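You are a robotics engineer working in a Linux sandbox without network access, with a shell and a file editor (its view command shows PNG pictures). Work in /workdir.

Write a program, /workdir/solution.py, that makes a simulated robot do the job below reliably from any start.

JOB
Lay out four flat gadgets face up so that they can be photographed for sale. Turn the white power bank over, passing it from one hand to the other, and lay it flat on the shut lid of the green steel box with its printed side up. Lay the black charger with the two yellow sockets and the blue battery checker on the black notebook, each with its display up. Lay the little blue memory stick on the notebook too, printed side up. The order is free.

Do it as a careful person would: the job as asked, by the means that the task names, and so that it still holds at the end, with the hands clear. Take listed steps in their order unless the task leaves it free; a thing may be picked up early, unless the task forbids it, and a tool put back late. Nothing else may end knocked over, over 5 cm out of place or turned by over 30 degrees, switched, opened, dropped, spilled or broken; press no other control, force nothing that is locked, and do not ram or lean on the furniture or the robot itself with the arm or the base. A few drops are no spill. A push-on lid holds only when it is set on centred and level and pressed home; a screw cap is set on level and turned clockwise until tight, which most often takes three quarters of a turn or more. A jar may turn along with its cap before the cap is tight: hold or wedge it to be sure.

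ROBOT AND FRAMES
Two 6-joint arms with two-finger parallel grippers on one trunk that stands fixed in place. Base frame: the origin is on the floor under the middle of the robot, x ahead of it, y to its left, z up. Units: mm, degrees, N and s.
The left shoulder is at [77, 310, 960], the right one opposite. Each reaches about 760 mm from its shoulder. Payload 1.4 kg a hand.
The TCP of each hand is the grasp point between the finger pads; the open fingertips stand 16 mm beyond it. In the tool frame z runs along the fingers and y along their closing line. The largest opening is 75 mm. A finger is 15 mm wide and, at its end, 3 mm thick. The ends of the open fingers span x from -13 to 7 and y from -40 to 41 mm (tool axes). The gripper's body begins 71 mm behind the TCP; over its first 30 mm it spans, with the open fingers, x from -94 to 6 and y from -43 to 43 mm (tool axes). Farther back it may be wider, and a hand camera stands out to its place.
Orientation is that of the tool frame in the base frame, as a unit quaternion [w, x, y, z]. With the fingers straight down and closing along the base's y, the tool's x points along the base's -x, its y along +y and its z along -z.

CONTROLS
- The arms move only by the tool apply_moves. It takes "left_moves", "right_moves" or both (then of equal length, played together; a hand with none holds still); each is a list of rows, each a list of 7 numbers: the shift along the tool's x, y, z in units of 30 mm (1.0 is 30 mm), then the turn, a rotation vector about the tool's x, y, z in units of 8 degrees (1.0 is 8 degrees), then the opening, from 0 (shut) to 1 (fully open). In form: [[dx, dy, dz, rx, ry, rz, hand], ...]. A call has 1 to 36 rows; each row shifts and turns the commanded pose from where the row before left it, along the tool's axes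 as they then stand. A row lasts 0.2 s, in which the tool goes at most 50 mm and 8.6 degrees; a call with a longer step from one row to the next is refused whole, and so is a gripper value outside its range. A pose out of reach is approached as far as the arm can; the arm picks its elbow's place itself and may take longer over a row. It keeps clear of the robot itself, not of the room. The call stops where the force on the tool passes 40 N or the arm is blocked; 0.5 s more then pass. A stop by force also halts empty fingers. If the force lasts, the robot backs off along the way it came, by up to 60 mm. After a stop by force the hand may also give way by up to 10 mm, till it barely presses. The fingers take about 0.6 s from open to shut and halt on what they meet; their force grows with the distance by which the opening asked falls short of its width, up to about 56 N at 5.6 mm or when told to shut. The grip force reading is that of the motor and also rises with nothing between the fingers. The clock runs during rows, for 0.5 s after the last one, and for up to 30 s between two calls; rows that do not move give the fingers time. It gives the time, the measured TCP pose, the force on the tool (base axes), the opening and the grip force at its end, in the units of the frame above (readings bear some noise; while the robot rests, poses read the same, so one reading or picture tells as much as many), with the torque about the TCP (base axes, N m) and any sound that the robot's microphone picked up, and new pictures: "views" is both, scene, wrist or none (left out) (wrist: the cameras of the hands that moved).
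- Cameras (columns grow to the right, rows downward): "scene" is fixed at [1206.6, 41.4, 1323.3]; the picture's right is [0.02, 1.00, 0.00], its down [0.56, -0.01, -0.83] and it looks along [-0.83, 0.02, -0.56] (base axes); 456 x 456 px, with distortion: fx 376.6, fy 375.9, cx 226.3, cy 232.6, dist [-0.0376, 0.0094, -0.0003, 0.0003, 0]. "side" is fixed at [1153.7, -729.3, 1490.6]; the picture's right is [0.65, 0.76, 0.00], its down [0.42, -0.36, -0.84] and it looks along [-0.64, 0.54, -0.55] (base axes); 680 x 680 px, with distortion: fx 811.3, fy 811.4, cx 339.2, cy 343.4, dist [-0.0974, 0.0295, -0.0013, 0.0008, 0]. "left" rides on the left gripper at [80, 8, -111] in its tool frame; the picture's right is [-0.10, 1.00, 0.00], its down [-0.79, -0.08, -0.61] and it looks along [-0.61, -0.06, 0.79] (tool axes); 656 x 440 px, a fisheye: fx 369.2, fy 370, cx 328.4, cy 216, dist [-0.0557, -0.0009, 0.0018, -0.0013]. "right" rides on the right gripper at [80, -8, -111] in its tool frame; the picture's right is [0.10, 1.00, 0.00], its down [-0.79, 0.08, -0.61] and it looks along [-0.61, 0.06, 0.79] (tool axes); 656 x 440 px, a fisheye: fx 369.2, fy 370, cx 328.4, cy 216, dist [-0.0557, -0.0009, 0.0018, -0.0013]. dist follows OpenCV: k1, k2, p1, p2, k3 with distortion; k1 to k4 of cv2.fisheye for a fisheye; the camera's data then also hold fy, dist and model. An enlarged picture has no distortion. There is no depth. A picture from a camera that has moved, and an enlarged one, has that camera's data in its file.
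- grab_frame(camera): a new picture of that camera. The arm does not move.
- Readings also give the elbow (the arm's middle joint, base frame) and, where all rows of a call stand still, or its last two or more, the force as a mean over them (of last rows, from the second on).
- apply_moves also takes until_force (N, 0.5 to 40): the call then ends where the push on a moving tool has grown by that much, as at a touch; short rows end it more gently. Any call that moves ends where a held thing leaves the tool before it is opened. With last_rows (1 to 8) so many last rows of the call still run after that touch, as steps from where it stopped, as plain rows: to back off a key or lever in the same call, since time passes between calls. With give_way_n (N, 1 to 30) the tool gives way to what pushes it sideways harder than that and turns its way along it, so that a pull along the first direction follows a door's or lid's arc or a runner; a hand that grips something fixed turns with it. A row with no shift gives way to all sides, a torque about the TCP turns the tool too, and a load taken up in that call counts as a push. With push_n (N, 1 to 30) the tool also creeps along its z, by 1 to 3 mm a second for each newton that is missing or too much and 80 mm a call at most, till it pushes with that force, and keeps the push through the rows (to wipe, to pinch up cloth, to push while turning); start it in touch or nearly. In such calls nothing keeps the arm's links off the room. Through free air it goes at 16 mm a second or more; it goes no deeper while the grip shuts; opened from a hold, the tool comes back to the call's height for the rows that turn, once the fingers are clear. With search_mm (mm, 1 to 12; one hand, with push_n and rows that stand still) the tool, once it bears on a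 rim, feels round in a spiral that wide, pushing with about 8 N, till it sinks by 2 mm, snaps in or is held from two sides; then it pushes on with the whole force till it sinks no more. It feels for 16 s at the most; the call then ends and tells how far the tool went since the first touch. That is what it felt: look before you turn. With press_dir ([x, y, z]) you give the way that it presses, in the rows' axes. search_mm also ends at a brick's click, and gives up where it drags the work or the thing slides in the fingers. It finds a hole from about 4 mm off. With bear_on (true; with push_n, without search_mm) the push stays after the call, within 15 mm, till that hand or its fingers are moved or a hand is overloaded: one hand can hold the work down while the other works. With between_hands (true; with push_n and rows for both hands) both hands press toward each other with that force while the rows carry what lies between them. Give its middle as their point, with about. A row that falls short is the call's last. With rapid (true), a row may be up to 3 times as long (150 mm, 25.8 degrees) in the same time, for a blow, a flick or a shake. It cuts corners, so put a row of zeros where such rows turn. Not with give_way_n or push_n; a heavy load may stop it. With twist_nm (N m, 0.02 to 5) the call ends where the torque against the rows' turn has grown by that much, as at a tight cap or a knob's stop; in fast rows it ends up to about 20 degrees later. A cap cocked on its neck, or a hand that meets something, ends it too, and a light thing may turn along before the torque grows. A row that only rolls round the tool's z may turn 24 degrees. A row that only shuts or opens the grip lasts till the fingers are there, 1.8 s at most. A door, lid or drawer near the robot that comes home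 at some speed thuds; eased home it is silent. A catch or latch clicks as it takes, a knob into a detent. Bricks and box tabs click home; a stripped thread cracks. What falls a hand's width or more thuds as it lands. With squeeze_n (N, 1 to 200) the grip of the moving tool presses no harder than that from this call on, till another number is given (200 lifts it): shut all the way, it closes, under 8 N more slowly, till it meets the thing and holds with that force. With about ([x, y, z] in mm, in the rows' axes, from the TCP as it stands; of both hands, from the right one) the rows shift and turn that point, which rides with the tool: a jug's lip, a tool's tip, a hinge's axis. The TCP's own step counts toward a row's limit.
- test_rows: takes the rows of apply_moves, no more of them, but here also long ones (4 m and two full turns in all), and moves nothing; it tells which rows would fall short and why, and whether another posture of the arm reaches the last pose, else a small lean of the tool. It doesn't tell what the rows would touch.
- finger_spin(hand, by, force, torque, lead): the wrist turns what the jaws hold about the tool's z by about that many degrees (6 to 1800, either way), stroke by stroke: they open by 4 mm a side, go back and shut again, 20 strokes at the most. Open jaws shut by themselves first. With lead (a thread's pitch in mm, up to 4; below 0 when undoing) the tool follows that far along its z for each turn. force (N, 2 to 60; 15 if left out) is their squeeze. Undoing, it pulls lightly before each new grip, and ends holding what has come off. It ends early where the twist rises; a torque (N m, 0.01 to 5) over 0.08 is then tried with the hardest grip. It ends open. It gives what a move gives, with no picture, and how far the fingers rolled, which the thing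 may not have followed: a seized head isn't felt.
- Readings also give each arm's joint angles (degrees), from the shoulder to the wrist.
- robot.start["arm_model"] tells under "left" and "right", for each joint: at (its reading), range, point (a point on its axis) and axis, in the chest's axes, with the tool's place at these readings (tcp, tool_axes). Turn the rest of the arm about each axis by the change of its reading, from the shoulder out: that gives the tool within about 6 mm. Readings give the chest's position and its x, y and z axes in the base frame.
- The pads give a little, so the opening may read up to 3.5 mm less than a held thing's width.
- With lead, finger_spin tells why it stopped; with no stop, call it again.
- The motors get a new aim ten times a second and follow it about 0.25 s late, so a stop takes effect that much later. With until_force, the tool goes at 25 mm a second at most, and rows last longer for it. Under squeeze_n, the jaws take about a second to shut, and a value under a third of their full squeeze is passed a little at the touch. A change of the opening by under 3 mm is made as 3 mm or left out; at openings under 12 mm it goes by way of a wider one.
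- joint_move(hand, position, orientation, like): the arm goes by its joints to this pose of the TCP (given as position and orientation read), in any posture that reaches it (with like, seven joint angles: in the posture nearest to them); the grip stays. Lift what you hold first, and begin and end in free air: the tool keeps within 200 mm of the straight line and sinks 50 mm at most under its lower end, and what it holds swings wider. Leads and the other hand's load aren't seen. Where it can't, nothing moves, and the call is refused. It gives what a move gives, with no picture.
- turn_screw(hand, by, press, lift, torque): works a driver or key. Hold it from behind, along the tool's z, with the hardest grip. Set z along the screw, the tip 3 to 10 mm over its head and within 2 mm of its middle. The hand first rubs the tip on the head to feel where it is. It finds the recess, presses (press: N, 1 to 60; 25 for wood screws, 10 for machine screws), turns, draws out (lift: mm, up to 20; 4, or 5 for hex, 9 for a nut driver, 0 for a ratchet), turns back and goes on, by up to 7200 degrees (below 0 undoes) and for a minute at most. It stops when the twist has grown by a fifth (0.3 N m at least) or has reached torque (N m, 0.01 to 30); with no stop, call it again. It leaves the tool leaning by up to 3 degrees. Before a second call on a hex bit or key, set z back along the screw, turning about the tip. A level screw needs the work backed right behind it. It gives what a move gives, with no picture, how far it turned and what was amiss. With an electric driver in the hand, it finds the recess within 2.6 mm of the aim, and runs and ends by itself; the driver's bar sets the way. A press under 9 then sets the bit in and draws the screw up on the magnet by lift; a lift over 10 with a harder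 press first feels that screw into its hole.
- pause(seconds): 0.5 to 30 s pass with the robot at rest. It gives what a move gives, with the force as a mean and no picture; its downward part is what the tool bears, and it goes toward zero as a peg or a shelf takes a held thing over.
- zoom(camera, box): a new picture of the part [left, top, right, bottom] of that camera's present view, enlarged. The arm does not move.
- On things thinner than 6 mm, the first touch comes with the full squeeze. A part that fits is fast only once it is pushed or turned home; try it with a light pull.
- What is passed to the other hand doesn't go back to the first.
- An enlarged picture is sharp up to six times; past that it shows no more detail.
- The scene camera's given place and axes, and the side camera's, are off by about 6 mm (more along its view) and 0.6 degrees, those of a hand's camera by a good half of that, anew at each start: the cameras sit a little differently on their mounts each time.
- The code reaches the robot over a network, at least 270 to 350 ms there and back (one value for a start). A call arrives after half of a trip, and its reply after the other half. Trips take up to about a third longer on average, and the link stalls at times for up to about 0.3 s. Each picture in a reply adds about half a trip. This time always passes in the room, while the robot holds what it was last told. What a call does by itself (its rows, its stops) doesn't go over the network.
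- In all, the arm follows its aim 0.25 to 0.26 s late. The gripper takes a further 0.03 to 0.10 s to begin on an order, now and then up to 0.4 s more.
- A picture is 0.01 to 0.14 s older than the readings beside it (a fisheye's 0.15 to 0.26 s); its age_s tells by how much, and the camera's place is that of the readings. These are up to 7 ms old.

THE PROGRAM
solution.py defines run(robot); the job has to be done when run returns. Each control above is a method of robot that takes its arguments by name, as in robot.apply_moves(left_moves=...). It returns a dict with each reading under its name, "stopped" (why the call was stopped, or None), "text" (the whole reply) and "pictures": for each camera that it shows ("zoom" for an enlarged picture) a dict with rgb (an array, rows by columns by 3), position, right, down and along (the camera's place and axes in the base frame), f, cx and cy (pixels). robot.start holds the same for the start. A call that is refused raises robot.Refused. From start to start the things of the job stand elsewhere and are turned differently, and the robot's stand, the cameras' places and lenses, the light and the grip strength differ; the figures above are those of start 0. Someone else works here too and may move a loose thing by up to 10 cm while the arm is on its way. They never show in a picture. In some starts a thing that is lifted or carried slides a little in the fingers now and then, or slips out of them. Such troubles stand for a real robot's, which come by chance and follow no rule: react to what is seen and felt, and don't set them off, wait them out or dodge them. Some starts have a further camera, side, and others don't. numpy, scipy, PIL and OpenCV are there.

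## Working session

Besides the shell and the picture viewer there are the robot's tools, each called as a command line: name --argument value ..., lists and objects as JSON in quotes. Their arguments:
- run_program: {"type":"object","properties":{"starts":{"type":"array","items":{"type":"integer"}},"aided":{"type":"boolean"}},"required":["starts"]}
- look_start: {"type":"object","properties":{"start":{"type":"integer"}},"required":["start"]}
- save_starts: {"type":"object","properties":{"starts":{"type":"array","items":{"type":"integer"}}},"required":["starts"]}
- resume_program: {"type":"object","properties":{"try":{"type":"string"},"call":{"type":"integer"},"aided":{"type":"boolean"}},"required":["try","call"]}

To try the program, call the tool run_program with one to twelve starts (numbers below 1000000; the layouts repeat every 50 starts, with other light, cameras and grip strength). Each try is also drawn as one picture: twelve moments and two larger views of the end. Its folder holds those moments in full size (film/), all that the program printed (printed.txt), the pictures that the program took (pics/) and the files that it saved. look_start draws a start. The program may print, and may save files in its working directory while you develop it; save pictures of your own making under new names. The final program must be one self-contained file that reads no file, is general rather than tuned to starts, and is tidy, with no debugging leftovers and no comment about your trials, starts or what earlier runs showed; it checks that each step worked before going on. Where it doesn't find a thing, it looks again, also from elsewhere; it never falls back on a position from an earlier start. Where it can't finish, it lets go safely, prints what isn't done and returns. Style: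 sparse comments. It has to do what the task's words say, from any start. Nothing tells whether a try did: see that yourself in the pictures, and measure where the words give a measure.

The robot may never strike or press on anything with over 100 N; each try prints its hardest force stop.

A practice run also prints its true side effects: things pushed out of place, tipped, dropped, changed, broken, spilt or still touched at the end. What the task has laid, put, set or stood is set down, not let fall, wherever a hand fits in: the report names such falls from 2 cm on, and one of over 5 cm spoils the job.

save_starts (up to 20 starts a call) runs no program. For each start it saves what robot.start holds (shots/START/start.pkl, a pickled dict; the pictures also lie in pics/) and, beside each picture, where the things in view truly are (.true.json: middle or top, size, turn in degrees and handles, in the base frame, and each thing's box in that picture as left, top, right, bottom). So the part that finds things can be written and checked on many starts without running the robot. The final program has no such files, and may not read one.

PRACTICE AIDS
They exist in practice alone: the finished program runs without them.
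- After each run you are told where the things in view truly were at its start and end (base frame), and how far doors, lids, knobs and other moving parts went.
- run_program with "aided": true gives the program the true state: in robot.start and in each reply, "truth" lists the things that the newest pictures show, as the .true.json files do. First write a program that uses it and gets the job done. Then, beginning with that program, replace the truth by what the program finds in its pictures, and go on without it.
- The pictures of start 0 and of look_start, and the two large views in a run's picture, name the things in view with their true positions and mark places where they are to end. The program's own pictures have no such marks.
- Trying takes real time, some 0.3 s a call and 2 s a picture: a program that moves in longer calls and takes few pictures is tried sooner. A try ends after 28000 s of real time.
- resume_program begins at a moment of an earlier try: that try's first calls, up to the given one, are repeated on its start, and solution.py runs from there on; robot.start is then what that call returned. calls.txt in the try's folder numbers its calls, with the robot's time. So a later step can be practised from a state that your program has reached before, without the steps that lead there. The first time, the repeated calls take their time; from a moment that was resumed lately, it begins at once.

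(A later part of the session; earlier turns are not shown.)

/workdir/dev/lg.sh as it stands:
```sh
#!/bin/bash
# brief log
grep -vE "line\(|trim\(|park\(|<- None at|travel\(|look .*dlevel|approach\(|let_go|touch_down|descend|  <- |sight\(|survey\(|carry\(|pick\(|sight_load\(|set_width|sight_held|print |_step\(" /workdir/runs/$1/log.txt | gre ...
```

run_program --starts '[58,76,101,108,123,100,102,103,104,105]'

```text
start 58: the program ran to its end; ended at 249 s after 159 calls; force stops 0; side effects: none; picture: runs/013_start58/film.png
truly, at the start (base frame, mm): power bank middle [429.0, 42.0, 728.0], turned 87.0 degrees; battery box lid middle [419.0, 198.0, 792.0], turned to -0.0 degrees (shut 0.0, open 105.0); black dual charger middle [332.0, -327.0, 736.0], turned -90.0 degrees; notebook middle [657.0, -121.0, 726.0], turned -74.0 degrees; blue battery checker middle [326.0, -34.0, 729.0], turned 8.0 degrees; usb stick middle [416.0, -419.0, 724.0], turned -8.0 degrees; dual charger current roller middle [346.0, -365.0, 751.0], turned to -0.0 degrees (shut 0.0, open 360.0); dual charger start key middle [326.0, -365.0, 753.0], slid to -0.0 (shut 0.0, open 2.0); dual charger store key middle [317.0, -365.0, 753.0], slid to -0.0 (shut 0.0, open 2.0); dual charger power inlet middle [361.0, -347.0, 734.0], slid to -0.0 (shut 0.0, open 0.0); dual charger left socket middle [302.0, -313.0, 734.0], slid to -0.0 (shut 0.0, open 0.0); dual charger right socket middle [302.0, -341.0, 734.0], slid to -0.0 (shut 0.0, open 0.0); steel parts dish middle [605.0, -335.0, 741.0], turned -90.0 degrees; battery checker socket middle [329.0, -58.0, 729.0], slid to -0.0 (shut 0.0, open 0.0); lid middle [585.0, 580.0, 930.0], turned -90.0 degrees; kitchen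 scale middle [380.0, -600.0, 729.0], turned -90.0 degrees
truly, at the end (base frame, mm): power bank middle [416.0, 205.0, 801.0], turned -93.0 degrees; battery box lid middle [419.0, 198.0, 792.0], turned to -0.0 degrees (shut 0.0, open 105.0); black dual charger middle [710.0, -141.0, 749.0], turned 17.0 degrees; notebook middle [657.0, -121.0, 726.0], turned -74.0 degrees; blue battery checker middle [601.0, -95.0, 742.0], turned 15.0 degrees; usb stick middle [619.0, -176.0, 737.0], turned 16.0 degrees; battery box catch middle [420.0, 117.0, 799.0], turned to 0.0 degrees (shut 0.0, open 90.0); green steel battery box middle [420.0, 194.0, 757.0], turned 0.0 degrees; kitchen scale middle [380.0, -600.0, 729.0], turned -90.0 degrees; kitchen scale tare button middle [294.0, -655.0, 739.0], slid to -0.0 (shut 0.0, open 2.0); sponge middle [585.0, 350.0, 736.0]; mug middle [585.0, 460.0, 767.0], turned 30.0 degrees; blue flight battery middle [601.0, 228.0, 733.0], turned 3.0 degrees
truly, parts that move: battery box lid turns from 0 (shut) to 105 (open) degrees: -0 at the start, -0 to -0 on the way, -0 at the end; dual charger current roller turns from 0 (shut) to 360 (open) degrees: -0 at the start, -0 to -0 on the way, -0 at the end; dual charger start key slides from 0 (shut) to 2 (open) mm: -0 at the start, -0 to -0 on the way, -0 at the end; dual charger store key slides from 0 (shut) to 2 (open) mm: -0 at the start, -0 to -0 on the way, -0 at the end; dual charger power inlet slides from 0 (shut) to 0 (open) mm: -0 at the start, -0 to -0 on the way, -0 at the end; dual charger left socket slides from 0 (shut) to 0 (open) mm: -0 at the start, -0 to 0.3 on the way, -0 at the end; dual charger right socket slides from 0 (shut) to 0 (open) mm: -0 at the start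, -0 to -0 on the way, -0 at the end; battery checker socket slides from 0 (shut) to 0 (open) mm: -0 at the start, -0 to 0.3 on the way, -0 at the end
Done: all four things lie in their places.
calls 159 t 243

start 76: the program ran to its end; ended at 265 s after 165 calls; force stops 0; side effects: none; picture: runs/013_start76/film.png
truly, at the start (base frame, mm): power bank middle [479.0, 142.0, 728.0], turned 87.0 degrees; battery box lid middle [469.0, 298.0, 792.0], turned to -0.0 degrees (shut 0.0, open 105.0); black dual charger middle [482.0, -116.0, 736.0], turned -19.0 degrees; notebook middle [682.0, -25.0, 726.0], turned -95.0 degrees; blue battery checker middle [424.0, 63.0, 729.0], turned -7.0 degrees; usb stick middle [538.0, -259.0, 724.0], turned -45.0 degrees; dual charger current roller middle [522.0, -115.0, 751.0], turned to -0.0 degrees (shut 0.0, open 360.0); dual charger power inlet middle [510.0, -95.0, 734.0], slid to -0.0 (shut 0.0, open 0.0); battery checker socket middle [421.0, 39.0, 729.0], slid to -0.0 (shut 0.0, open 0.0); green steel battery box middle [470.0, 294.0, 757.0], turned 0.0 degrees; steel parts dish middle [655.0, -235.0, 741.0], turned -90.0 degrees; battery box catch middle [470.0, 217.0, 799.0], turned to 0.0 degrees (shut 0.0, open 90.0); kitchen scale middle [430.0, -500.0, 729.0], turned -90.0 degrees; mug middle [635.0, 560.0, 767.0], turned 30.0 degrees; lid middle [635.0, 680.0, 930.0], turned -90.0 degrees; hex key middle [650.0, -380.0, 722.0], turned 0.0 degrees
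truly, at the end (base frame, mm): power bank middle [465.0, 303.0, 801.0], turned -90.0 degrees; battery box lid middle [469.0, 298.0, 792.0], turned to -0.0 degrees (shut 0.0, open 105.0); black dual charger middle [688.0, -67.0, 749.0], turned -6.0 degrees; notebook middle [682.0, -25.0, 726.0], turned -95.0 degrees; blue battery checker middle [635.0, 18.0, 742.0], turned -5.0 degrees; usb stick middle [588.0, -54.0, 737.0], turned 80.0 degrees; battery box catch middle [470.0, 217.0, 799.0], turned to 0.0 degrees (shut 0.0, open 90.0); green steel battery box middle [470.0, 294.0, 757.0], turned 0.0 degrees; kitchen scale tare button middle [344.0, -555.0, 739.0], slid to -0.0 (shut 0.0, open 2.0); kitchen scale middle [430.0, -500.0, 729.0], turned -90.0 degrees
truly, parts that move: battery box lid turns from 0 (shut) to 105 (open) degrees: -0 at the start, -0 to -0 on the way, -0 at the end; dual charger current roller turns from 0 (shut) to 360 (open) degrees: -0 at the start, -0 to -0 on the way, -0 at the end; dual charger power inlet slides from 0 (shut) to 0 (open) mm: -0 at the start, -0 to -0 on the way, -0 at the end; battery checker socket slides from 0 (shut) to 0 (open) mm: -0 at the start, -0 to 0.3 on the way, -0 at the end; battery box catch turns from 0 (shut) to 90 (open) degrees: 0 at the start, 0 to 0 on the way, 0 at the end; kitchen scale tare button slides from 0 (shut) to 2 (open) mm: -0 at the start, -0 to -0 on the way, -0 at the end; dual charger store key slides from 0 (shut) to 2 (open) mm: -0 at the start, -0 to -0 on the way, -0 at the end; dual charger start key slides from 0 (shut) to 2 (open) mm: -0 at the start, -0 to -0 on the way, -0 at the end
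Done: all four things lie in their places.
calls 165 t 261

start 101: the program ran to its end; ended at 261 s after 155 calls; force stops 0; side effects: none; picture: runs/013_start101/film.png
truly, at the start (base frame, mm): power bank middle [429.0, 142.0, 728.0], turned 87.0 degrees; battery box lid middle [419.0, 298.0, 792.0], turned to -0.0 degrees (shut 0.0, open 105.0); black dual charger middle [366.0, -285.0, 736.0], turned 40.0 degrees; notebook middle [660.0, -8.0, 726.0], turned -105.0 degrees; blue battery checker middle [298.0, 55.0, 729.0], turned 121.0 degrees; usb stick middle [390.0, -96.0, 724.0], turned 104.0 degrees; battery box catch middle [420.0, 217.0, 799.0], turned to 0.0 degrees (shut 0.0, open 90.0); green steel battery box middle [420.0, 294.0, 757.0], turned 0.0 degrees; battery checker socket middle [319.0, 67.0, 729.0], slid to -0.0 (shut 0.0, open 0.0); dual charger current roller middle [386.0, -250.0, 751.0], turned to -0.0 degrees (shut 0.0, open 360.0); orange flight battery middle [601.0, 198.0, 733.0], turned 1.0 degrees; dual charger power inlet middle [362.0, -250.0, 734.0], slid to -0.0 (shut 0.0, open 0.0); purple flight battery middle [601.0, 132.0, 733.0], turned -4.0 degrees; green flight battery middle [601.0, 262.0, 733.0], turned -2.0 degrees; dual charger start key middle [398.0, -265.0, 753.0], slid to -0.0 (shut 0.0, open 2.0); dual charger store key middle [405.0, -272.0, 753.0], slid to -0.0 (shut 0.0, open 2.0)
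truly, at the end (base frame, mm): power bank middle [414.0, 302.0, 801.0], turned -89.0 degrees; battery box lid middle [419.0, 298.0, 792.0], turned to -0.0 degrees (shut 0.0, open 105.0); black dual charger middle [647.0, -48.0, 749.0], turned -15.0 degrees; notebook middle [660.0, -8.0, 726.0], turned -105.0 degrees; blue battery checker middle [624.0, 31.0, 742.0], turned 165.0 degrees; usb stick middle [572.0, -22.0, 737.0], turned 75.0 degrees; battery box catch middle [420.0, 217.0, 799.0], turned to 0.0 degrees (shut 0.0, open 90.0); green steel battery box middle [420.0, 294.0, 757.0], turned 0.0 degrees; kitchen scale middle [380.0, -500.0, 729.0], turned -90.0 degrees; kitchen scale tare button middle [294.0, -555.0, 739.0], slid to -0.0 (shut 0.0, open 2.0); green flight battery middle [601.0, 262.0, 733.0], turned -2.0 degrees; blue flight battery middle [601.0, 328.0, 733.0], turned 3.0 degrees; orange flight battery middle [601.0, 198.0, 733.0], turned 1.0 degrees
truly, parts that move: battery box lid turns from 0 (shut) to 105 (open) degrees: -0 at the start, -0 to -0 on the way, -0 at the end; battery box catch turns from 0 (shut) to 90 (open) degrees: 0 at the start, 0 to 0 on the way, 0 at the end; battery checker socket slides from 0 (shut) to 0 (open) mm: -0 at the start, -0 to 0.3 on the way, -0 at the end; dual charger current roller turns from 0 (shut) to 360 (open) degrees: -0 at the start, -0 to -0 on the way, -0 at the end; dual charger power inlet slides from 0 (shut) to 0 (open) mm: -0 at the start, -0 to -0 on the way, -0 at the end; dual charger start key slides from 0 (shut) to 2 (open) mm: -0 at the start, -0 to -0 on the way, -0 at the end; dual charger store key slides from 0 (shut) to 2 (open) mm: -0 at the start, -0 to -0 on the way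, -0 at the end; dual charger right socket slides from 0 (shut) to 0 (open) mm: -0 at the start, -0 to -0 on the way, -0 at the end
Done: all four things lie in their places.
calls 155 t 260

start 108: the program ran to its end; ended at 612 s after 361 calls; force stops 1, the hardest at 40 N; side effects: none; picture: runs/013_start108/film.png
truly, at the start (base frame, mm): power bank middle [429.0, 42.0, 728.0], turned 87.0 degrees; battery box lid middle [419.0, 198.0, 792.0], turned to -0.0 degrees (shut 0.0, open 105.0); black dual charger middle [332.0, -327.0, 736.0], turned -90.0 degrees; notebook middle [657.0, -121.0, 726.0], turned -74.0 degrees; blue battery checker middle [326.0, -34.0, 729.0], turned 8.0 degrees; usb stick middle [416.0, -419.0, 724.0], turned -8.0 degrees; lid middle [585.0, 580.0, 930.0], turned -90.0 degrees; mug middle [585.0, 460.0, 767.0], turned 30.0 degrees; water bottle middle [585.0, 580.0, 826.0], turned -90.0 degrees; dual charger left socket middle [302.0, -313.0, 734.0], slid to -0.0 (shut 0.0, open 0.0); sponge middle [585.0, 350.0, 736.0]; dual charger right socket middle [302.0, -341.0, 734.0], slid to -0.0 (shut 0.0, open 0.0); dual charger current roller middle [346.0, -365.0, 751.0], turned to -0.0 degrees (shut 0.0, open 360.0); green steel battery box middle [420.0, 194.0, 757.0], turned 0.0 degrees; dual charger power inlet middle [361.0, -347.0, 734.0], slid to -0.0 (shut 0.0, open 0.0); battery box catch middle [420.0, 117.0, 799.0], turned to 0.0 degrees (shut 0.0, open 90.0)
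truly, at the end (base frame, mm): power bank middle [416.0, 204.0, 801.0], turned -90.0 degrees; battery box lid middle [419.0, 199.0, 792.0], turned to -0.0 degrees (shut 0.0, open 105.0); black dual charger middle [608.0, -97.0, 749.0], turned 17.0 degrees; notebook middle [657.0, -121.0, 726.0], turned -74.0 degrees; blue battery checker middle [701.0, -150.0, 742.0], turned 16.0 degrees; usb stick middle [616.0, -185.0, 737.0], turned 15.0 degrees; battery box catch middle [419.0, 118.0, 799.0], turned to 0.0 degrees (shut 0.0, open 90.0); green steel battery box middle [420.0, 195.0, 757.0], turned 0.0 degrees; kitchen scale middle [380.0, -600.0, 729.0], turned -90.0 degrees; kitchen scale tare button middle [294.0, -655.0, 739.0], slid to -0.0 (shut 0.0, open 2.0); sponge middle [585.0, 350.0, 736.0]; mug middle [585.0, 460.0, 767.0], turned 30.0 degrees; blue flight battery middle [601.0, 228.0, 733.0], turned 3.0 degrees
truly, parts that move: battery box lid turns from 0 (shut) to 105 (open) degrees: -0 at the start, -0 to -0 on the way, -0 at the end; dual charger left socket slides from 0 (shut) to 0 (open) mm: -0 at the start, -0 to 0.3 on the way, -0 at the end; dual charger right socket slides from 0 (shut) to 0 (open) mm: -0 at the start, -0 to -0 on the way, -0 at the end; dual charger current roller turns from 0 (shut) to 360 (open) degrees: -0 at the start, -0 to -0 on the way, -0 at the end; dual charger power inlet slides from 0 (shut) to 0 (open) mm: -0 at the start, -0 to -0 on the way, -0 at the end; battery box catch turns from 0 (shut) to 90 (open) degrees: 0 at the start, 0 to 0 on the way, 0 at the end; kitchen scale tare button slides from 0 (shut) to 2 (open) mm: -0 at the start, -0 to -0 on the way, -0 at the end; dual charger store key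 slides from 0 (shut) to 2 (open) mm: -0 at the start, -0 to -0 on the way, -0 at the end
Setback: the charger doesn't come down flat
Setback: the right arm was stopped: stopped in row 2 (right hand): the force on the tool passed its limit at 40 N (the readings are from after the stop); the commanded pose is now the measured one
Setback: the memory stick isn't where it was
Setback: the right arm was stopped: stopped in row 17 (right hand): the held thing left the tool; the commanded pose is now the measured one
Setback: the right arm was stopped: stopped in row 25 (right hand): the held thing left the tool; the commanded pose is now the measured one
Done: all four things lie in their places.
calls 361 t 608

start 123: the program ran to its end; ended at 255 s after 150 calls; force stops 0; side effects: none; picture: runs/013_start123/film.png
truly, at the start (base frame, mm): power bank middle [479.0, 142.0, 728.0], turned 87.0 degrees; battery box lid middle [469.0, 298.0, 792.0], turned to -0.0 degrees (shut 0.0, open 105.0); black dual charger middle [412.0, -117.0, 736.0], turned 116.0 degrees; notebook middle [668.0, -68.0, 726.0], turned -90.0 degrees; blue battery checker middle [377.0, 74.0, 729.0], turned 46.0 degrees; usb stick middle [450.0, -287.0, 724.0], turned -105.0 degrees; battery box catch middle [470.0, 217.0, 799.0], turned to 0.0 degrees (shut 0.0, open 90.0); dual charger current roller middle [383.0, -89.0, 751.0], turned to -0.0 degrees (shut 0.0, open 360.0); dual charger start key middle [400.0, -80.0, 753.0], slid to -0.0 (shut 0.0, open 2.0); dual charger power inlet middle [377.0, -112.0, 734.0], slid to -0.0 (shut 0.0, open 0.0); battery checker socket middle [394.0, 57.0, 729.0], slid to -0.0 (shut 0.0, open 0.0); dual charger right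 socket middle [433.0, -92.0, 734.0], slid to -0.0 (shut 0.0, open 0.0); dual charger left socket middle [445.0, -117.0, 734.0], slid to -0.0 (shut 0.0, open 0.0); green steel battery box middle [470.0, 294.0, 757.0], turned 0.0 degrees; orange flight battery middle [651.0, 198.0, 733.0], turned 1.0 degrees; purple flight battery middle [651.0, 132.0, 733.0], turned -4.0 degrees
truly, at the end (base frame, mm): power bank middle [467.0, 300.0, 801.0], turned -89.0 degrees; battery box lid middle [469.0, 298.0, 792.0], turned to -0.0 degrees (shut 0.0, open 105.0); black dual charger middle [672.0, -99.0, 749.0], turned 1.0 degrees; notebook middle [668.0, -68.0, 726.0], turned -90.0 degrees; blue battery checker middle [614.0, -26.0, 742.0], turned 1.0 degrees; usb stick middle [584.0, -99.0, 737.0], turned 91.0 degrees; battery box catch middle [470.0, 217.0, 799.0], turned to 0.0 degrees (shut 0.0, open 90.0); green steel battery box middle [470.0, 294.0, 757.0], turned 0.0 degrees; kitchen scale tare button middle [344.0, -555.0, 739.0], slid to -0.0 (shut 0.0, open 2.0); kitchen scale middle [430.0, -500.0, 729.0], turned -90.0 degrees
truly, parts that move: battery box lid turns from 0 (shut) to 105 (open) degrees: -0 at the start, -0 to -0 on the way, -0 at the end; battery box catch turns from 0 (shut) to 90 (open) degrees: 0 at the start, 0 to 0 on the way, 0 at the end; dual charger current roller turns from 0 (shut) to 360 (open) degrees: -0 at the start, -0 to -0 on the way, -0 at the end; dual charger start key slides from 0 (shut) to 2 (open) mm: -0 at the start, -0 to -0 on the way, -0 at the end; dual charger power inlet slides from 0 (shut) to 0 (open) mm: -0 at the start, -0 to -0 on the way, -0 at the end; battery checker socket slides from 0 (shut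) to 0 (open) mm: -0 at the start, -0 to 0.3 on the way, -0 at the end; dual charger right socket slides from 0 (shut) to 0 (open) mm: -0 at the start, -0 to 0.3 on the way, -0 at the end; dual charger left socket slides from 0 (shut) to 0 (open) mm: -0 at the start, -0 to 0.3 on the way, -0 at the end
Done: all four things lie in their places.
calls 150 t 250

start 100: the program ran to its end; ended at 250 s after 156 calls; force stops 0; side effects: none; picture: runs/013_start100/film.png
truly, at the start (base frame, mm): power bank middle [479.0, 92.0, 728.0], turned 87.0 degrees; battery box lid middle [469.0, 248.0, 792.0], turned to -0.0 degrees (shut 0.0, open 105.0); black dual charger middle [397.0, -281.0, 736.0], turned 29.0 degrees; notebook middle [583.0, -80.0, 726.0], turned -98.0 degrees; blue battery checker middle [376.0, 11.0, 729.0], turned 127.0 degrees; usb stick middle [508.0, -292.0, 724.0], turned -22.0 degrees; dual charger current roller middle [424.0, -251.0, 751.0], turned to -0.0 degrees (shut 0.0, open 360.0); dual charger power inlet middle [400.0, -246.0, 734.0], slid to -0.0 (shut 0.0, open 0.0); dual charger start key middle [433.0, -268.0, 753.0], slid to -0.0 (shut 0.0, open 2.0); lid middle [635.0, 630.0, 930.0], turned -90.0 degrees; mug middle [635.0, 510.0, 767.0], turned 30.0 degrees; green steel battery box middle [470.0, 244.0, 757.0], turned 0.0 degrees; water bottle middle [635.0, 630.0, 826.0], turned -90.0 degrees; sponge middle [635.0, 400.0, 736.0]; battery checker socket middle [396.0, 25.0, 729.0], slid to -0.0 (shut 0.0, open 0.0); battery box catch middle [470.0, 167.0, 799.0], turned to 0.0 degrees (shut 0.0, open 90.0)
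truly, at the end (base frame, mm): power bank middle [467.0, 254.0, 801.0], turned -90.0 degrees; battery box lid middle [469.0, 248.0, 792.0], turned to -0.0 degrees (shut 0.0, open 105.0); black dual charger middle [613.0, -113.0, 749.0], turned -9.0 degrees; notebook middle [583.0, -80.0, 726.0], turned -98.0 degrees; blue battery checker middle [516.0, -56.0, 742.0], turned 82.0 degrees; usb stick middle [517.0, -127.0, 737.0], turned -8.0 degrees; battery box catch middle [470.0, 167.0, 799.0], turned to 0.0 degrees (shut 0.0, open 90.0); green steel battery box middle [470.0, 244.0, 757.0], turned 0.0 degrees; kitchen scale tare button middle [344.0, -605.0, 739.0], slid to -0.0 (shut 0.0, open 2.0); kitchen scale middle [430.0, -550.0, 729.0], turned -90.0 degrees
truly, parts that move: battery box lid turns from 0 (shut) to 105 (open) degrees: -0 at the start, -0 to -0 on the way, -0 at the end; dual charger current roller turns from 0 (shut) to 360 (open) degrees: -0 at the start, -0 to -0 on the way, -0 at the end; dual charger power inlet slides from 0 (shut) to 0 (open) mm: -0 at the start, -0 to -0 on the way, -0 at the end; dual charger start key slides from 0 (shut) to 2 (open) mm: -0 at the start, -0 to -0 on the way, -0 at the end; battery checker socket slides from 0 (shut) to 0 (open) mm: -0 at the start, -0 to 0.3 on the way, -0 at the end; battery box catch turns from 0 (shut) to 90 (open) degrees: 0 at the start, 0 to 0 on the way, 0 at the end; kitchen scale tare button slides from 0 (shut) to 2 (open) mm: -0 at the start, -0 to -0 on the way, -0 at the end; dual charger left socket slides from 0 (shut) to 0 (open) mm: -0 at the start, -0 to -0 on the way, -0 at the end
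Setback: the memory stick isn't where it was
Done: all four things lie in their places.
calls 156 t 246

start 102: the program ran to its end; ended at 243 s after 150 calls; force stops 0; side effects: none; picture: runs/013_start102/film.png
truly, at the start (base frame, mm): power bank middle [379.0, 92.0, 728.0], turned 87.0 degrees; battery box lid middle [369.0, 248.0, 792.0], turned to -0.0 degrees (shut 0.0, open 105.0); black dual charger middle [305.0, -196.0, 736.0], turned 160.0 degrees; notebook middle [591.0, -62.0, 726.0], turned -1.0 degrees; blue battery checker middle [263.0, -33.0, 729.0], turned -123.0 degrees; usb stick middle [372.0, -377.0, 724.0], turned 150.0 degrees; battery box catch middle [370.0, 167.0, 799.0], turned to 0.0 degrees (shut 0.0, open 90.0); dual charger left socket middle [329.0, -173.0, 734.0], slid to -0.0 (shut 0.0, open 0.0); dual charger current roller middle [265.0, -196.0, 751.0], turned to -0.0 degrees (shut 0.0, open 360.0); dual charger start key middle [271.0, -178.0, 753.0], slid to -0.0 (shut 0.0, open 2.0); dual charger power inlet middle [276.0, -217.0, 734.0], slid to -0.0 (shut 0.0, open 0.0); dual charger store key middle [275.0, -169.0, 753.0], slid to -0.0 (shut 0.0, open 2.0); dual charger right socket middle [302.0, -164.0, 734.0], slid to -0.0 (shut 0.0, open 0.0); steel parts dish middle [555.0, -285.0, 741.0], turned -90.0 degrees; battery checker socket middle [243.0, -19.0, 729.0], slid to -0.0 (shut 0.0, open 0.0); green steel battery box middle [370.0, 244.0, 757.0], turned 0.0 degrees
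truly, at the end (base frame, mm): power bank middle [368.0, 253.0, 801.0], turned -90.0 degrees; battery box lid middle [369.0, 248.0, 792.0], turned to -0.0 degrees (shut 0.0, open 105.0); black dual charger middle [588.0, -124.0, 749.0], turned 179.0 degrees; notebook middle [591.0, -62.0, 726.0], turned -1.0 degrees; blue battery checker middle [576.0, 4.0, 742.0], turned -1.0 degrees; usb stick middle [578.0, -60.0, 737.0], turned 179.0 degrees; battery box catch middle [370.0, 167.0, 799.0], turned to 0.0 degrees (shut 0.0, open 90.0); green steel battery box middle [370.0, 244.0, 757.0], turned 0.0 degrees; kitchen scale middle [330.0, -550.0, 729.0], turned -90.0 degrees; kitchen scale tare button middle [244.0, -605.0, 739.0], slid to -0.0 (shut 0.0, open 2.0); blue flight battery middle [551.0, 279.0, 733.0], turned 3.0 degrees; green flight battery middle [551.0, 213.0, 733.0], turned -2.0 degrees; sponge middle [535.0, 400.0, 736.0]; steel parts dish middle [555.0, -285.0, 741.0], turned -90.0 degrees; orange flight battery middle [551.0, 148.0, 733.0], turned 1.0 degrees; mug middle [535.0, 510.0, 767.0], turned 30.0 degrees
truly, parts that move: battery box lid turns from 0 (shut) to 105 (open) degrees: -0 at the start, -0 to -0 on the way, -0 at the end; battery box catch turns from 0 (shut) to 90 (open) degrees: 0 at the start, 0 to 0 on the way, 0 at the end; dual charger left socket slides from 0 (shut) to 0 (open) mm: -0 at the start, -0 to 0.3 on the way, -0 at the end; dual charger current roller turns from 0 (shut) to 360 (open) degrees: -0 at the start, -0 to -0 on the way, -0 at the end; dual charger start key slides from 0 (shut) to 2 (open) mm: -0 at the start, -0 to -0 on the way, -0 at the end; dual charger power inlet slides from 0 (shut)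 to 0 (open) mm: -0 at the start, -0 to -0 on the way, -0 at the end; dual charger store key slides from 0 (shut) to 2 (open) mm: -0 at the start, -0 to -0 on the way, -0 at the end; dual charger right socket slides from 0 (shut) to 0 (open) mm: -0 at the start, -0 to -0 on the way, -0 at the end
Done: all four things lie in their places.
calls 150 t 238

start 103: the program ran to its end; ended at 382 s after 236 calls; force stops 0; side effects: none; picture: runs/013_start103/film.png
truly, at the start (base frame, mm): power bank middle [429.0, 142.0, 728.0], turned 87.0 degrees; battery box lid middle [419.0, 298.0, 792.0], turned to -0.0 degrees (shut 0.0, open 105.0); black dual charger middle [353.0, -165.0, 736.0], turned 167.0 degrees; notebook middle [577.0, -16.0, 726.0], turned 93.0 degrees; blue battery checker middle [385.0, -64.0, 729.0], turned -104.0 degrees; usb stick middle [502.0, -332.0, 724.0], turned -87.0 degrees; dual charger current roller middle [313.0, -170.0, 751.0], turned to -0.0 degrees (shut 0.0, open 360.0); battery box catch middle [420.0, 217.0, 799.0], turned to 0.0 degrees (shut 0.0, open 90.0); dual charger power inlet middle [327.0, -189.0, 734.0], slid to -0.0 (shut 0.0, open 0.0); dual charger right socket middle [346.0, -133.0, 734.0], slid to -0.0 (shut 0.0, open 0.0); dual charger left socket middle [374.0, -140.0, 734.0], slid to -0.0 (shut 0.0, open 0.0); battery checker socket middle [361.0, -58.0, 729.0], slid to -0.0 (shut 0.0, open 0.0); green steel battery box middle [420.0, 294.0, 757.0], turned 0.0 degrees; purple flight battery middle [601.0, 132.0, 733.0], turned -4.0 degrees; orange flight battery middle [601.0, 198.0, 733.0], turned 1.0 degrees; steel parts dish middle [605.0, -235.0, 741.0], turned -90.0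 degrees
truly, at the end (base frame, mm): power bank middle [414.0, 302.0, 801.0], turned -90.0 degrees; battery box lid middle [419.0, 298.0, 792.0], turned to -0.0 degrees (shut 0.0, open 105.0); black dual charger middle [640.0, 15.0, 749.0], turned 0.0 degrees; notebook middle [600.0, -8.0, 726.0], turned 91.0 degrees; blue battery checker middle [532.0, -24.0, 742.0], turned 91.0 degrees; usb stick middle [542.0, 43.0, 737.0], turned 1.0 degrees; battery box catch middle [420.0, 217.0, 799.0], turned to 0.0 degrees (shut 0.0, open 90.0); green steel battery box middle [420.0, 294.0, 757.0], turned 0.0 degrees; kitchen scale middle [380.0, -500.0, 729.0], turned -90.0 degrees; kitchen scale tare button middle [294.0, -555.0, 739.0], slid to -0.0 (shut 0.0, open 2.0); blue flight battery middle [601.0, 328.0, 733.0], turned 3.0 degrees; green flight battery middle [601.0, 262.0, 733.0], turned -2.0 degrees; orange flight battery middle [601.0, 198.0, 733.0], turned 1.0 degrees
truly, parts that move: battery box lid turns from 0 (shut) to 105 (open) degrees: -0 at the start, -0 to -0 on the way, -0 at the end; dual charger current roller turns from 0 (shut) to 360 (open) degrees: -0 at the start, -0 to -0 on the way, -0 at the end; battery box catch turns from 0 (shut) to 90 (open) degrees: 0 at the start, 0 to 0 on the way, 0 at the end; dual charger power inlet slides from 0 (shut) to 0 (open) mm: -0 at the start, -0 to -0 on the way, -0 at the end; dual charger right socket slides from 0 (shut) to 0 (open) mm: -0 at the start, -0 to -0 on the way, -0 at the end; dual charger left socket slides from 0 (shut) to 0 (open) mm: -0 at the start, -0 to 0.3 on the way, -0 at the end; battery checker socket slides from 0 (shut) to 0 (open) mm: -0 at the start, -0 to 0.3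 on the way, -0 at the end; kitchen scale tare button slides from 0 (shut) to 2 (open) mm: -0 at the start, -0 to -0 on the way, -0 at the end
Setback: the charger doesn't come down flat
Done: all four things lie in their places.
calls 236 t 378

start 104: the program ran to its end; ended at 227 s after 142 calls; force stops 0; side effects: none; picture: runs/013_start104/film.png
truly, at the start (base frame, mm): power bank middle [429.0, 92.0, 728.0], turned 87.0 degrees; battery box lid middle [419.0, 248.0, 792.0], turned to -0.0 degrees (shut 0.0, open 105.0); black dual charger middle [318.0, -269.0, 736.0], turned 61.0 degrees; notebook middle [587.0, -102.0, 726.0], turned 82.0 degrees; blue battery checker middle [309.0, -1.0, 729.0], turned -129.0 degrees; usb stick middle [408.0, -366.0, 724.0], turned -155.0 degrees; battery box catch middle [420.0, 167.0, 799.0], turned to 0.0 degrees (shut 0.0, open 90.0); battery checker socket middle [290.0, 15.0, 729.0], slid to -0.0 (shut 0.0, open 0.0); dual charger current roller middle [324.0, -229.0, 751.0], turned to -0.0 degrees (shut 0.0, open 360.0); dual charger start key middle [341.0, -238.0, 753.0], slid to -0.0 (shut 0.0, open 2.0); dual charger store key middle [349.0, -243.0, 753.0], slid to -0.0 (shut 0.0, open 2.0); dual charger power inlet middle [302.0, -238.0, 734.0], slid to -0.0 (shut 0.0, open 0.0); green steel battery box middle [420.0, 244.0, 757.0], turned 0.0 degrees; purple flight battery middle [601.0, 82.0, 733.0], turned -4.0 degrees; orange flight battery middle [601.0, 148.0, 733.0], turned 1.0 degrees; green flight battery middle [601.0, 213.0, 733.0], turned -2.0 degrees
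truly, at the end (base frame, mm): power bank middle [420.0, 254.0, 801.0], turned -89.0 degrees; battery box lid middle [419.0, 248.0, 792.0], turned to -0.0 degrees (shut 0.0, open 105.0); black dual charger middle [617.0, -127.0, 749.0], turned -8.0 degrees; notebook middle [587.0, -102.0, 726.0], turned 82.0 degrees; blue battery checker middle [517.0, -109.0, 742.0], turned 82.0 degrees; usb stick middle [540.0, -46.0, 737.0], turned 172.0 degrees; battery box catch middle [420.0, 167.0, 799.0], turned to 0.0 degrees (shut 0.0, open 90.0); green steel battery box middle [420.0, 244.0, 757.0], turned 0.0 degrees; kitchen scale middle [380.0, -550.0, 729.0], turned -90.0 degrees; kitchen scale tare button middle [294.0, -605.0, 739.0], slid to -0.0 (shut 0.0, open 2.0); blue flight battery middle [601.0, 279.0, 733.0], turned 3.0 degrees; battery checker socket middle [541.0, -113.0, 742.0], slid to -0.0 (shut 0.0, open 0.0); sponge middle [585.0, 400.0, 736.0]; green flight battery middle [601.0, 213.0, 733.0], turned -2.0 degrees; steel parts dish middle [605.0, -285.0, 741.0], turned -90.0 degrees
truly, parts that move: battery box lid turns from 0 (shut) to 105 (open) degrees: -0 at the start, -0 to -0 on the way, -0 at the end; battery box catch turns from 0 (shut) to 90 (open) degrees: 0 at the start, 0 to 0 on the way, 0 at the end; battery checker socket slides from 0 (shut) to 0 (open) mm: -0 at the start, -0 to 0.3 on the way, -0 at the end; dual charger current roller turns from 0 (shut) to 360 (open) degrees: -0 at the start, -0 to -0 on the way, -0 at the end; dual charger start key slides from 0 (shut) to 2 (open) mm: -0 at the start, -0 to -0 on the way, -0 at the end; dual charger store key slides from 0 (shut) to 2 (open) mm: -0 at the start, -0 to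 -0 on the way, -0 at the end; dual charger power inlet slides from 0 (shut) to 0 (open) mm: -0 at the start, -0 to -0 on the way, -0 at the end; kitchen scale tare button slides from 0 (shut) to 2 (open) mm: -0 at the start, -0 to -0 on the way, -0 at the end
Done: all four things lie in their places.
calls 142 t 223

start 105: the program ran to its end; ended at 218 s after 130 calls; force stops 0; side effects: none; picture: runs/013_start105/film.png
truly, at the start (base frame, mm): power bank middle [379.0, 42.0, 728.0], turned 87.0 degrees; battery box lid middle [369.0, 198.0, 792.0], turned to -0.0 degrees (shut 0.0, open 105.0); black dual charger middle [257.0, -255.0, 736.0], turned -48.0 degrees; notebook middle [476.0, -105.0, 726.0], turned -81.0 degrees; blue battery checker middle [291.0, -136.0, 729.0], turned 16.0 degrees; usb stick middle [394.0, -320.0, 724.0], turned 95.0 degrees; dual charger current roller middle [293.0, -274.0, 751.0], turned to -0.0 degrees (shut 0.0, open 360.0); dual charger start key middle [278.0, -287.0, 753.0], slid to -0.0 (shut 0.0, open 2.0); dual charger store key middle [271.0, -293.0, 753.0], slid to -0.0 (shut 0.0, open 2.0); lid middle [535.0, 580.0, 930.0], turned -90.0 degrees; dual charger power inlet middle [292.0, -250.0, 734.0], slid to -0.0 (shut 0.0, open 0.0); mug middle [535.0, 460.0, 767.0], turned 30.0 degrees; dual charger right socket middle [244.0, -285.0, 734.0], slid to -0.0 (shut 0.0, open 0.0); water bottle middle [535.0, 580.0, 826.0], turned -90.0 degrees; dual charger left socket middle [225.0, -264.0, 734.0], slid to -0.0 (shut 0.0, open 0.0); battery checker socket middle [298.0, -160.0, 729.0], slid to -0.0 (shut 0.0, open 0.0)
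truly, at the end (base frame, mm): power bank middle [367.0, 203.0, 801.0], turned -90.0 degrees; battery box lid middle [369.0, 198.0, 792.0], turned to -0.0 degrees (shut 0.0, open 105.0); black dual charger middle [444.0, -132.0, 749.0], turned 9.0 degrees; notebook middle [476.0, -105.0, 726.0], turned -81.0 degrees; blue battery checker middle [535.0, -86.0, 742.0], turned -81.0 degrees; usb stick middle [451.0, -64.0, 737.0], turned 10.0 degrees; battery box catch middle [370.0, 117.0, 799.0], turned to 0.0 degrees (shut 0.0, open 90.0); green steel battery box middle [370.0, 194.0, 757.0], turned 0.0 degrees; dual charger store key middle [484.0, -140.0, 766.0], slid to -0.0 (shut 0.0, open 2.0); dual charger start key middle [483.0, -131.0, 766.0], slid to -0.0 (shut 0.0, open 2.0); dual charger current roller middle [479.0, -112.0, 764.0], turned to -0.0 degrees (shut 0.0, open 360.0); dual charger power inlet middle [459.0, -100.0, 747.0], slid to -0.0 (shut 0.0, open 0.0); sponge middle [535.0, 350.0, 736.0]; kitchen scale middle [330.0, -600.0, 729.0], turned -90.0 degrees; mug middle [535.0, 460.0, 767.0], turned 30.0 degrees; blue flight battery middle [551.0, 228.0, 733.0], turned 3.0 degrees
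truly, parts that move: battery box lid turns from 0 (shut) to 105 (open) degrees: -0 at the start, -0 to -0 on the way, -0 at the end; dual charger current roller turns from 0 (shut) to 360 (open) degrees: -0 at the start, -0 to -0 on the way, -0 at the end; dual charger start key slides from 0 (shut) to 2 (open) mm: -0 at the start, -0 to -0 on the way, -0 at the end; dual charger store key slides from 0 (shut) to 2 (open) mm: -0 at the start, -0 to -0 on the way, -0 at the end; dual charger power inlet slides from 0 (shut) to 0 (open) mm: -0 at the start, -0 to -0 on the way, -0 at the end; dual charger right socket slides from 0 (shut) to 0 (open) mm: -0 at the start, -0 to -0 on the way, -0 at the end; dual charger left socket slides from 0 (shut) to 0 (open) mm: -0 at the start, -0 to -0 on the way, -0 at the end; battery checker socket slides from 0 (shut) to 0 (open) mm: -0 at the start, -0 to 0.3 on the way, -0 at the end
Done: all four things lie in their places.
calls 130 t 215
```

```bash
cd /workdir; dev/lg.sh 013_start103 200 | head -70; grep -n "lay(right" -A28 runs/013_start103/log.txt | grep -B24 -A4 "come down flat" | head -50 | cut -c1-200
```

```text
8 register(left)
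9 settle checker [381.0 -66.9 729.0 y-104.0] -> ([389.0 -63.5 729.0 y-103.6], 1.04)
9 settle charger [349.8 -169.0 736.5 y167.4] -> ([358.7 -165.8 736.5 y167.4], 0.44)
9 settle memory stick [498.0 -327.7 724.5 y-86.9] -> ([509.0 -331.3 724.5 y-86.6], 0.33)
9 register(right)
10 settle checker [381.0 -66.9 729.0 y-104.0] -> ([384.1 -64.8 729.0 y-104.0], 0.67)
10 settle charger [349.8 -169.0 736.5 y167.4] -> ([353.6 -167.0 736.5 y166.4], 0.87)
10 settle memory stick [498.0 -327.7 724.5 y-86.9] -> ([502.4 -326.3 724.5 y-87.7], 0.67)
12 plan_gadget((left, right), (charger, checker, memory stick)) -> Carry(memory stick,right,cost 1.9,to [504.7 29.2 737.5 y2.9],grasp <-6.8 0.0 13.2 az-0.0 t-20.0 r0.0>,notebook) 
14 settle memory stick [498.0 -327.7 724.5 y-86.9] -> ([495.7 -328.2 724.5 y-86.9], 0.90)
16 settle memory stick [498.0 -327.7 724.5 y-86.9] -> ([497.8 -329.9 724.5 y-87.5], 0.68)
19 lay(right, [504.7 29.2 737.5 y2.9], notebook)
21 follow_support(right, notebook)
22 settle notebook [573.1 -15.3 726.5 y-177.1] -> ([573.4 -15.2 726.5 y-177.0], 0.95)
35 register(left)
36 settle checker [381.0 -66.9 729.0 y-104.0] -> ([381.2 -67.0 729.0 y-104.0], 1.04)
36 settle charger [349.8 -169.0 736.5 y167.4] -> ([351.0 -169.5 736.5 y167.4], 0.44)
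36 settle memory stick [506.5 30.2 737.5 y4.5] -> ([509.7 29.0 737.5 y9.0], 0.46)
36 register(right)
37 settle checker [381.0 -66.9 729.0 y-104.0] -> ([381.2 -66.2 729.0 y-103.6], 0.71)
37 settle charger [349.8 -169.0 736.5 y167.4] -> ([350.8 -167.9 736.5 y166.8], 0.95)
37 settle memory stick [506.5 30.2 737.5 y4.5] -> ([512.5 15.9 737.5 y-174.6], 0.32)
39 plan_gadget((left, right), (charger, checker)) -> Carry(checker,right,cost 1.5,to [508.1 -36.8 742.0 y93.0],grasp <1.7 -0.0 10.1 az180.0 t10.0 r0.0>,notebook) 
41 settle checker [381.0 -66.9 729.0 y-104.0] -> ([381.5 -68.0 729.0 y-104.0], 1.11)
43 settle checker [381.0 -66.9 729.0 y-104.0] -> ([381.6 -68.6 729.0 y-104.0], 1.11)
46 lay(right, [508.1 -36.8 742.0 y93.0], notebook)
48 follow_support(right, notebook)
49 settle notebook [573.1 -15.4 726.5 y-177.0] -> ([573.3 -15.2 726.5 y-176.9], 0.95)
60 register(left)
61 settle checker [505.5 -35.7 742.0 y93.0] -> ([505.5 -36.2 742.0 y93.0], 1.00)
61 settle charger [349.8 -169.0 736.5 y167.4] -> ([350.2 -169.3 736.5 y167.4], 0.52)
61 settle memory stick [506.4 29.8 737.5 y2.8] -> ([508.9 25.1 737.5 y-0.9], 0.45)
61 register(right)
62 settle checker [505.5 -35.7 742.0 y93.0] -> ([494.6 -33.0 742.0 y90.6], 0.24)
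62 settle charger [349.8 -169.0 736.5 y167.4] -> ([350.7 -168.2 736.5 y166.4], 1.01)
62 settle memory stick [506.4 29.8 737.5 y2.8] -> ([512.1 13.9 737.5 y5.4], 0.35)
64 plan_gadget((left, right), (charger)) -> Carry(charger,right,cost 1.2,to [604.5 -37.8 749.5 y-176.9],grasp <4.1 -0.0 6.6 az180.0 t-34.0 r0.0>,notebook) 
66 settle charger [349.8 -169.0 736.5 y167.4] -> ([349.7 -168.2 736.5 y167.0], 1.15)
68 settle charger [349.8 -169.0 736.5 y167.0] -> ([351.2 -169.6 736.5 y167.0], 1.12)
71 lay(right, [604.5 -37.8 749.5 y-176.9], notebook)
73 follow_support(right, notebook)
74 settle notebook [573.2 -15.5 726.5 y-176.9] -> ([573.3 -15.4 726.5 y-177.0], 0.88)
80 recover()
80 set_aside(right)
80 lay(right, [405.0 -60.0 736.5 y-100.0], None, True)
99 settle notebook [573.2 -15.5 726.5 y-176.9] -> ([582.3 -7.1 726.5 y0.9], 0.66)
99 settle checker [505.5 -35.7 742.0 y93.0] -> ([515.3 -39.0 742.0 y88.0], 0.23)
99 settle charger [405.0 -60.0 736.5 y-100.0] -> ([399.9 -60.3 736.5 y-105.6], 0.52)
99 settle memory stick [506.4 29.8 737.5 y2.8] -> ([515.4 39.8 737.5 y-177.2], 0.43)
101 plan_gadget((left, right), (charger, checker)) -> Carry(checker,right,cost 2.1,to [516.6 -26.2 742.0 y90.9],grasp <-5.5 0.0 10.2 az-0.0 t-20.0 r0.0>,notebook) 
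103 settle checker [491.0 -50.8 742.0 y87.6] -> ([490.8 -49.8 742.0 y87.6], 1.09)
105 settle checker [491.0 -50.8 742.0 y87.6] -> ([490.8 -50.5 742.0 y87.6], 1.11)
108 lay(right, [516.6 -26.2 742.0 y90.9], notebook)
110 follow_support(right, notebook)
111 settle notebook [582.3 -7.1 726.5 y0.9] -> ([596.0 -6.9 726.5 y-179.0], 0.95)
117 settle notebook [582.3 -7.1 726.5 y0.9] -> ([595.8 -6.9 726.5 y-178.9], 0.92)
119 follow_support(right, notebook)
120 settle notebook [595.8 -6.9 726.5 y1.1] -> ([595.9 -6.8 726.5 y-179.0], 0.94)
133 plan_gadget((left, right), (charger)) -> Carry(charger,left,cost 3.2,to [631.3 17.7 749.5 y1.1],grasp <-19.3 0.0 6.0 az-0.0 t-40.0 r0.0>,notebook) 
135 settle charger [405.1 -42.5 736.5 y-107.2] -> ([405.4 -43.9 736.5 y-107.2], 0.59)
137 settle charger [405.1 -42.5 736.5 y-107.2] -> ([402.3 -44.8 736.5 y-104.2], 0.21)
140 lay(left, [631.3 17.7 749.5 y1.1], notebook)
142 follow_support(left, notebook)
143 settle notebook [595.8 -7.0 726.5 y-178.9] -> ([596.0 -6.8 726.5 y-179.0], 0.88)
157 plan_slide((right), power bank) -> (right, <419.5 136.4 752.5 az30.0 t-27.0 r0.0>, [-20. -20.   0.]) 
157 slide(power bank, right, <419.5 136.4 752.5 az30.0 t-27.0 r0.0>, [-20. -20.   0.])
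159 settle power bank [425.4 139.8 728.0 y-2.8] -> ([424.4 139.6 728.0 y-2.8], 0.92)
161 settle power bank [425.4 139.8 728.0 y-2.8] -> ([428.4 138.6 728.0 y-3.0], 0.90)
175 plan_slide((right), power bank) -> (right, <416.2 126.2 752.7 az45.0 t-20.0 r0.0>, [-20. -10.   0.]) 
175 slide(power bank, right, <416.2 126.2 752.7 az45.0 t-20.0 r0.0>, [-20. -10.   0.])
121-  61   93.8       settle memory stick [506.4 29.8 737.5 y2.8] -> ([508.9 25.1 737.5 y-0.9], 0.45)
122-  61   93.8     register(right)
123-  62   93.8       look right dlevel [0.2 0.2 0.1 0.1]
124-  62   93.8       settle checker [505.5 -35.7 742.0 y93.0] -> ([494.6 -33.0 742.0 y90.6], 0.24)
125-  62   93.8       settle charger [349.8 -169.0 736.5 y167.4] -> ([350.7 -168.2 736.5 y166.4], 1.01)
126-  62   93.8       settle memory stick [506.4 29.8 737.5 y2.8] -> ([512.1 13.9 737.5 y5.4], 0.35)
--
152:  71  114.8     lay(right, [604.5 -37.8 749.5 y-176.9], notebook)
153-  71  114.8       travel(right, <600.7 -38.0 783.8 az3.1 t-34.0 r0.0>)
154-  72  119.1         <- None at <601.6 -37.5 785.7 az3.0 t-34.1 r0.2> w61.2 F[ 0.3  0.7 -0.6]
155-  73  119.1       look right dlevel [ 1.1  0.1 -0.1  0.3]
156-  73  119.1       follow_support(right, notebook)
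157-  74  119.1         settle notebook [573.2 -15.5 726.5 y-176.9] -> ([573.3 -15.4 726.5 y-177.0], 0.88)
158-  74  119.1         <- [0.0 0.0 0.0 y0.0] 
159-  74  119.1       trim(right, <600.7 -38.0 783.8 az3.1 t-34.0 r0.0>, (6, 4, 6, 2, 2, 2), 1) -> None [ 2.5 -0.6  2.2  0.4  0.2 -0.1]
160-  75  122.0       line(right, <600.7 -38.0 765.8 az3.1 t-34.0 r0.0>, 8) -> None at <604.4 -37.1 779.3 az3.3 t-35.2 r0.4> w61.2 F[5.2 3.  1.7]
161-  76  123.6         line(right, <600.7 -38.0 765.8 az3.1 t-34.0 r0.0>) -> None at <604.6 -36.0 778.0 az3.1 t-35.0 r0.4> w61.2 F[-6.6 -4.1  2.1]
162-  77  125.2         line(right, <600.7 -38.0 765.8 az3.1 t-34.0 r0.0>) -> None at <605.3 -36.5 776.5 az3.0 t-35.2 r0.3> w61.2 F[-6.  -2.3  3.4]
163-  78  127.0         line(right, <600.7 -38.0 765.8 az3.1 t-34.0 r0.0>) -> None at <604.9 -35.4 776.5 az3.1 t-35.1 r0.1> w61.2 F[-9.8 -5.6  2.8]
164-  78  127.0       trim(right, <600.7 -38.0 765.8 az3.1 t-34.0 r0.0>, (3, 2, 3, 1.20, 1.20, 1.20), 3) -> None [ 9.6 -2.4  6.5  0.1  1.1 -0.1]
165-  78  127.0       touch_down(right, <600.7 -38.0 755.8 az3.1 t-34.0 r0.0>, 5)
166-  79  130.2         line(right, <600.7 -38.0 750.8 az3.1 t-34.0 r0.0>, 4, None) -> None at <607.1 -35.6 774.9 az2.9 t-35.7 r0.3> w61.2 F[ 2.7  3.4 10.6]
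167-  79  130.2         <- <600.7 -38.0 750.8 az3.1 t-34.0 r0.0> at <607.1 -35.6 774.9 az2.9 t-35.7 r0.3> w61.2 F[ 2.7  3.4 10.6]
168-  80  131.8       line(right, <600.7 -38.0 783.8 az3.1 t-34.0 r0.0>) -> None at <604.0 -36.9 778.4 az2.6 t-34.7 r0.2> w61.2 F[-6.6 -4.4 -1.2]
169-  80  131.8       !! lay: Setback the charger doesn't come down flat
170-  80  131.8     !! gadget_step: Setback the charger doesn't come down flat
171-  80  131.8   recover()
172-  80  131.8     set_aside(right)
173:  80  131.8       lay(right, [405.0 -60.0 736.5 y-100.0], None, True)
174-  80  131.8         travel(right, <404.3 -63.7 770.8 az80.0 t-34.0 r0.0>)
```

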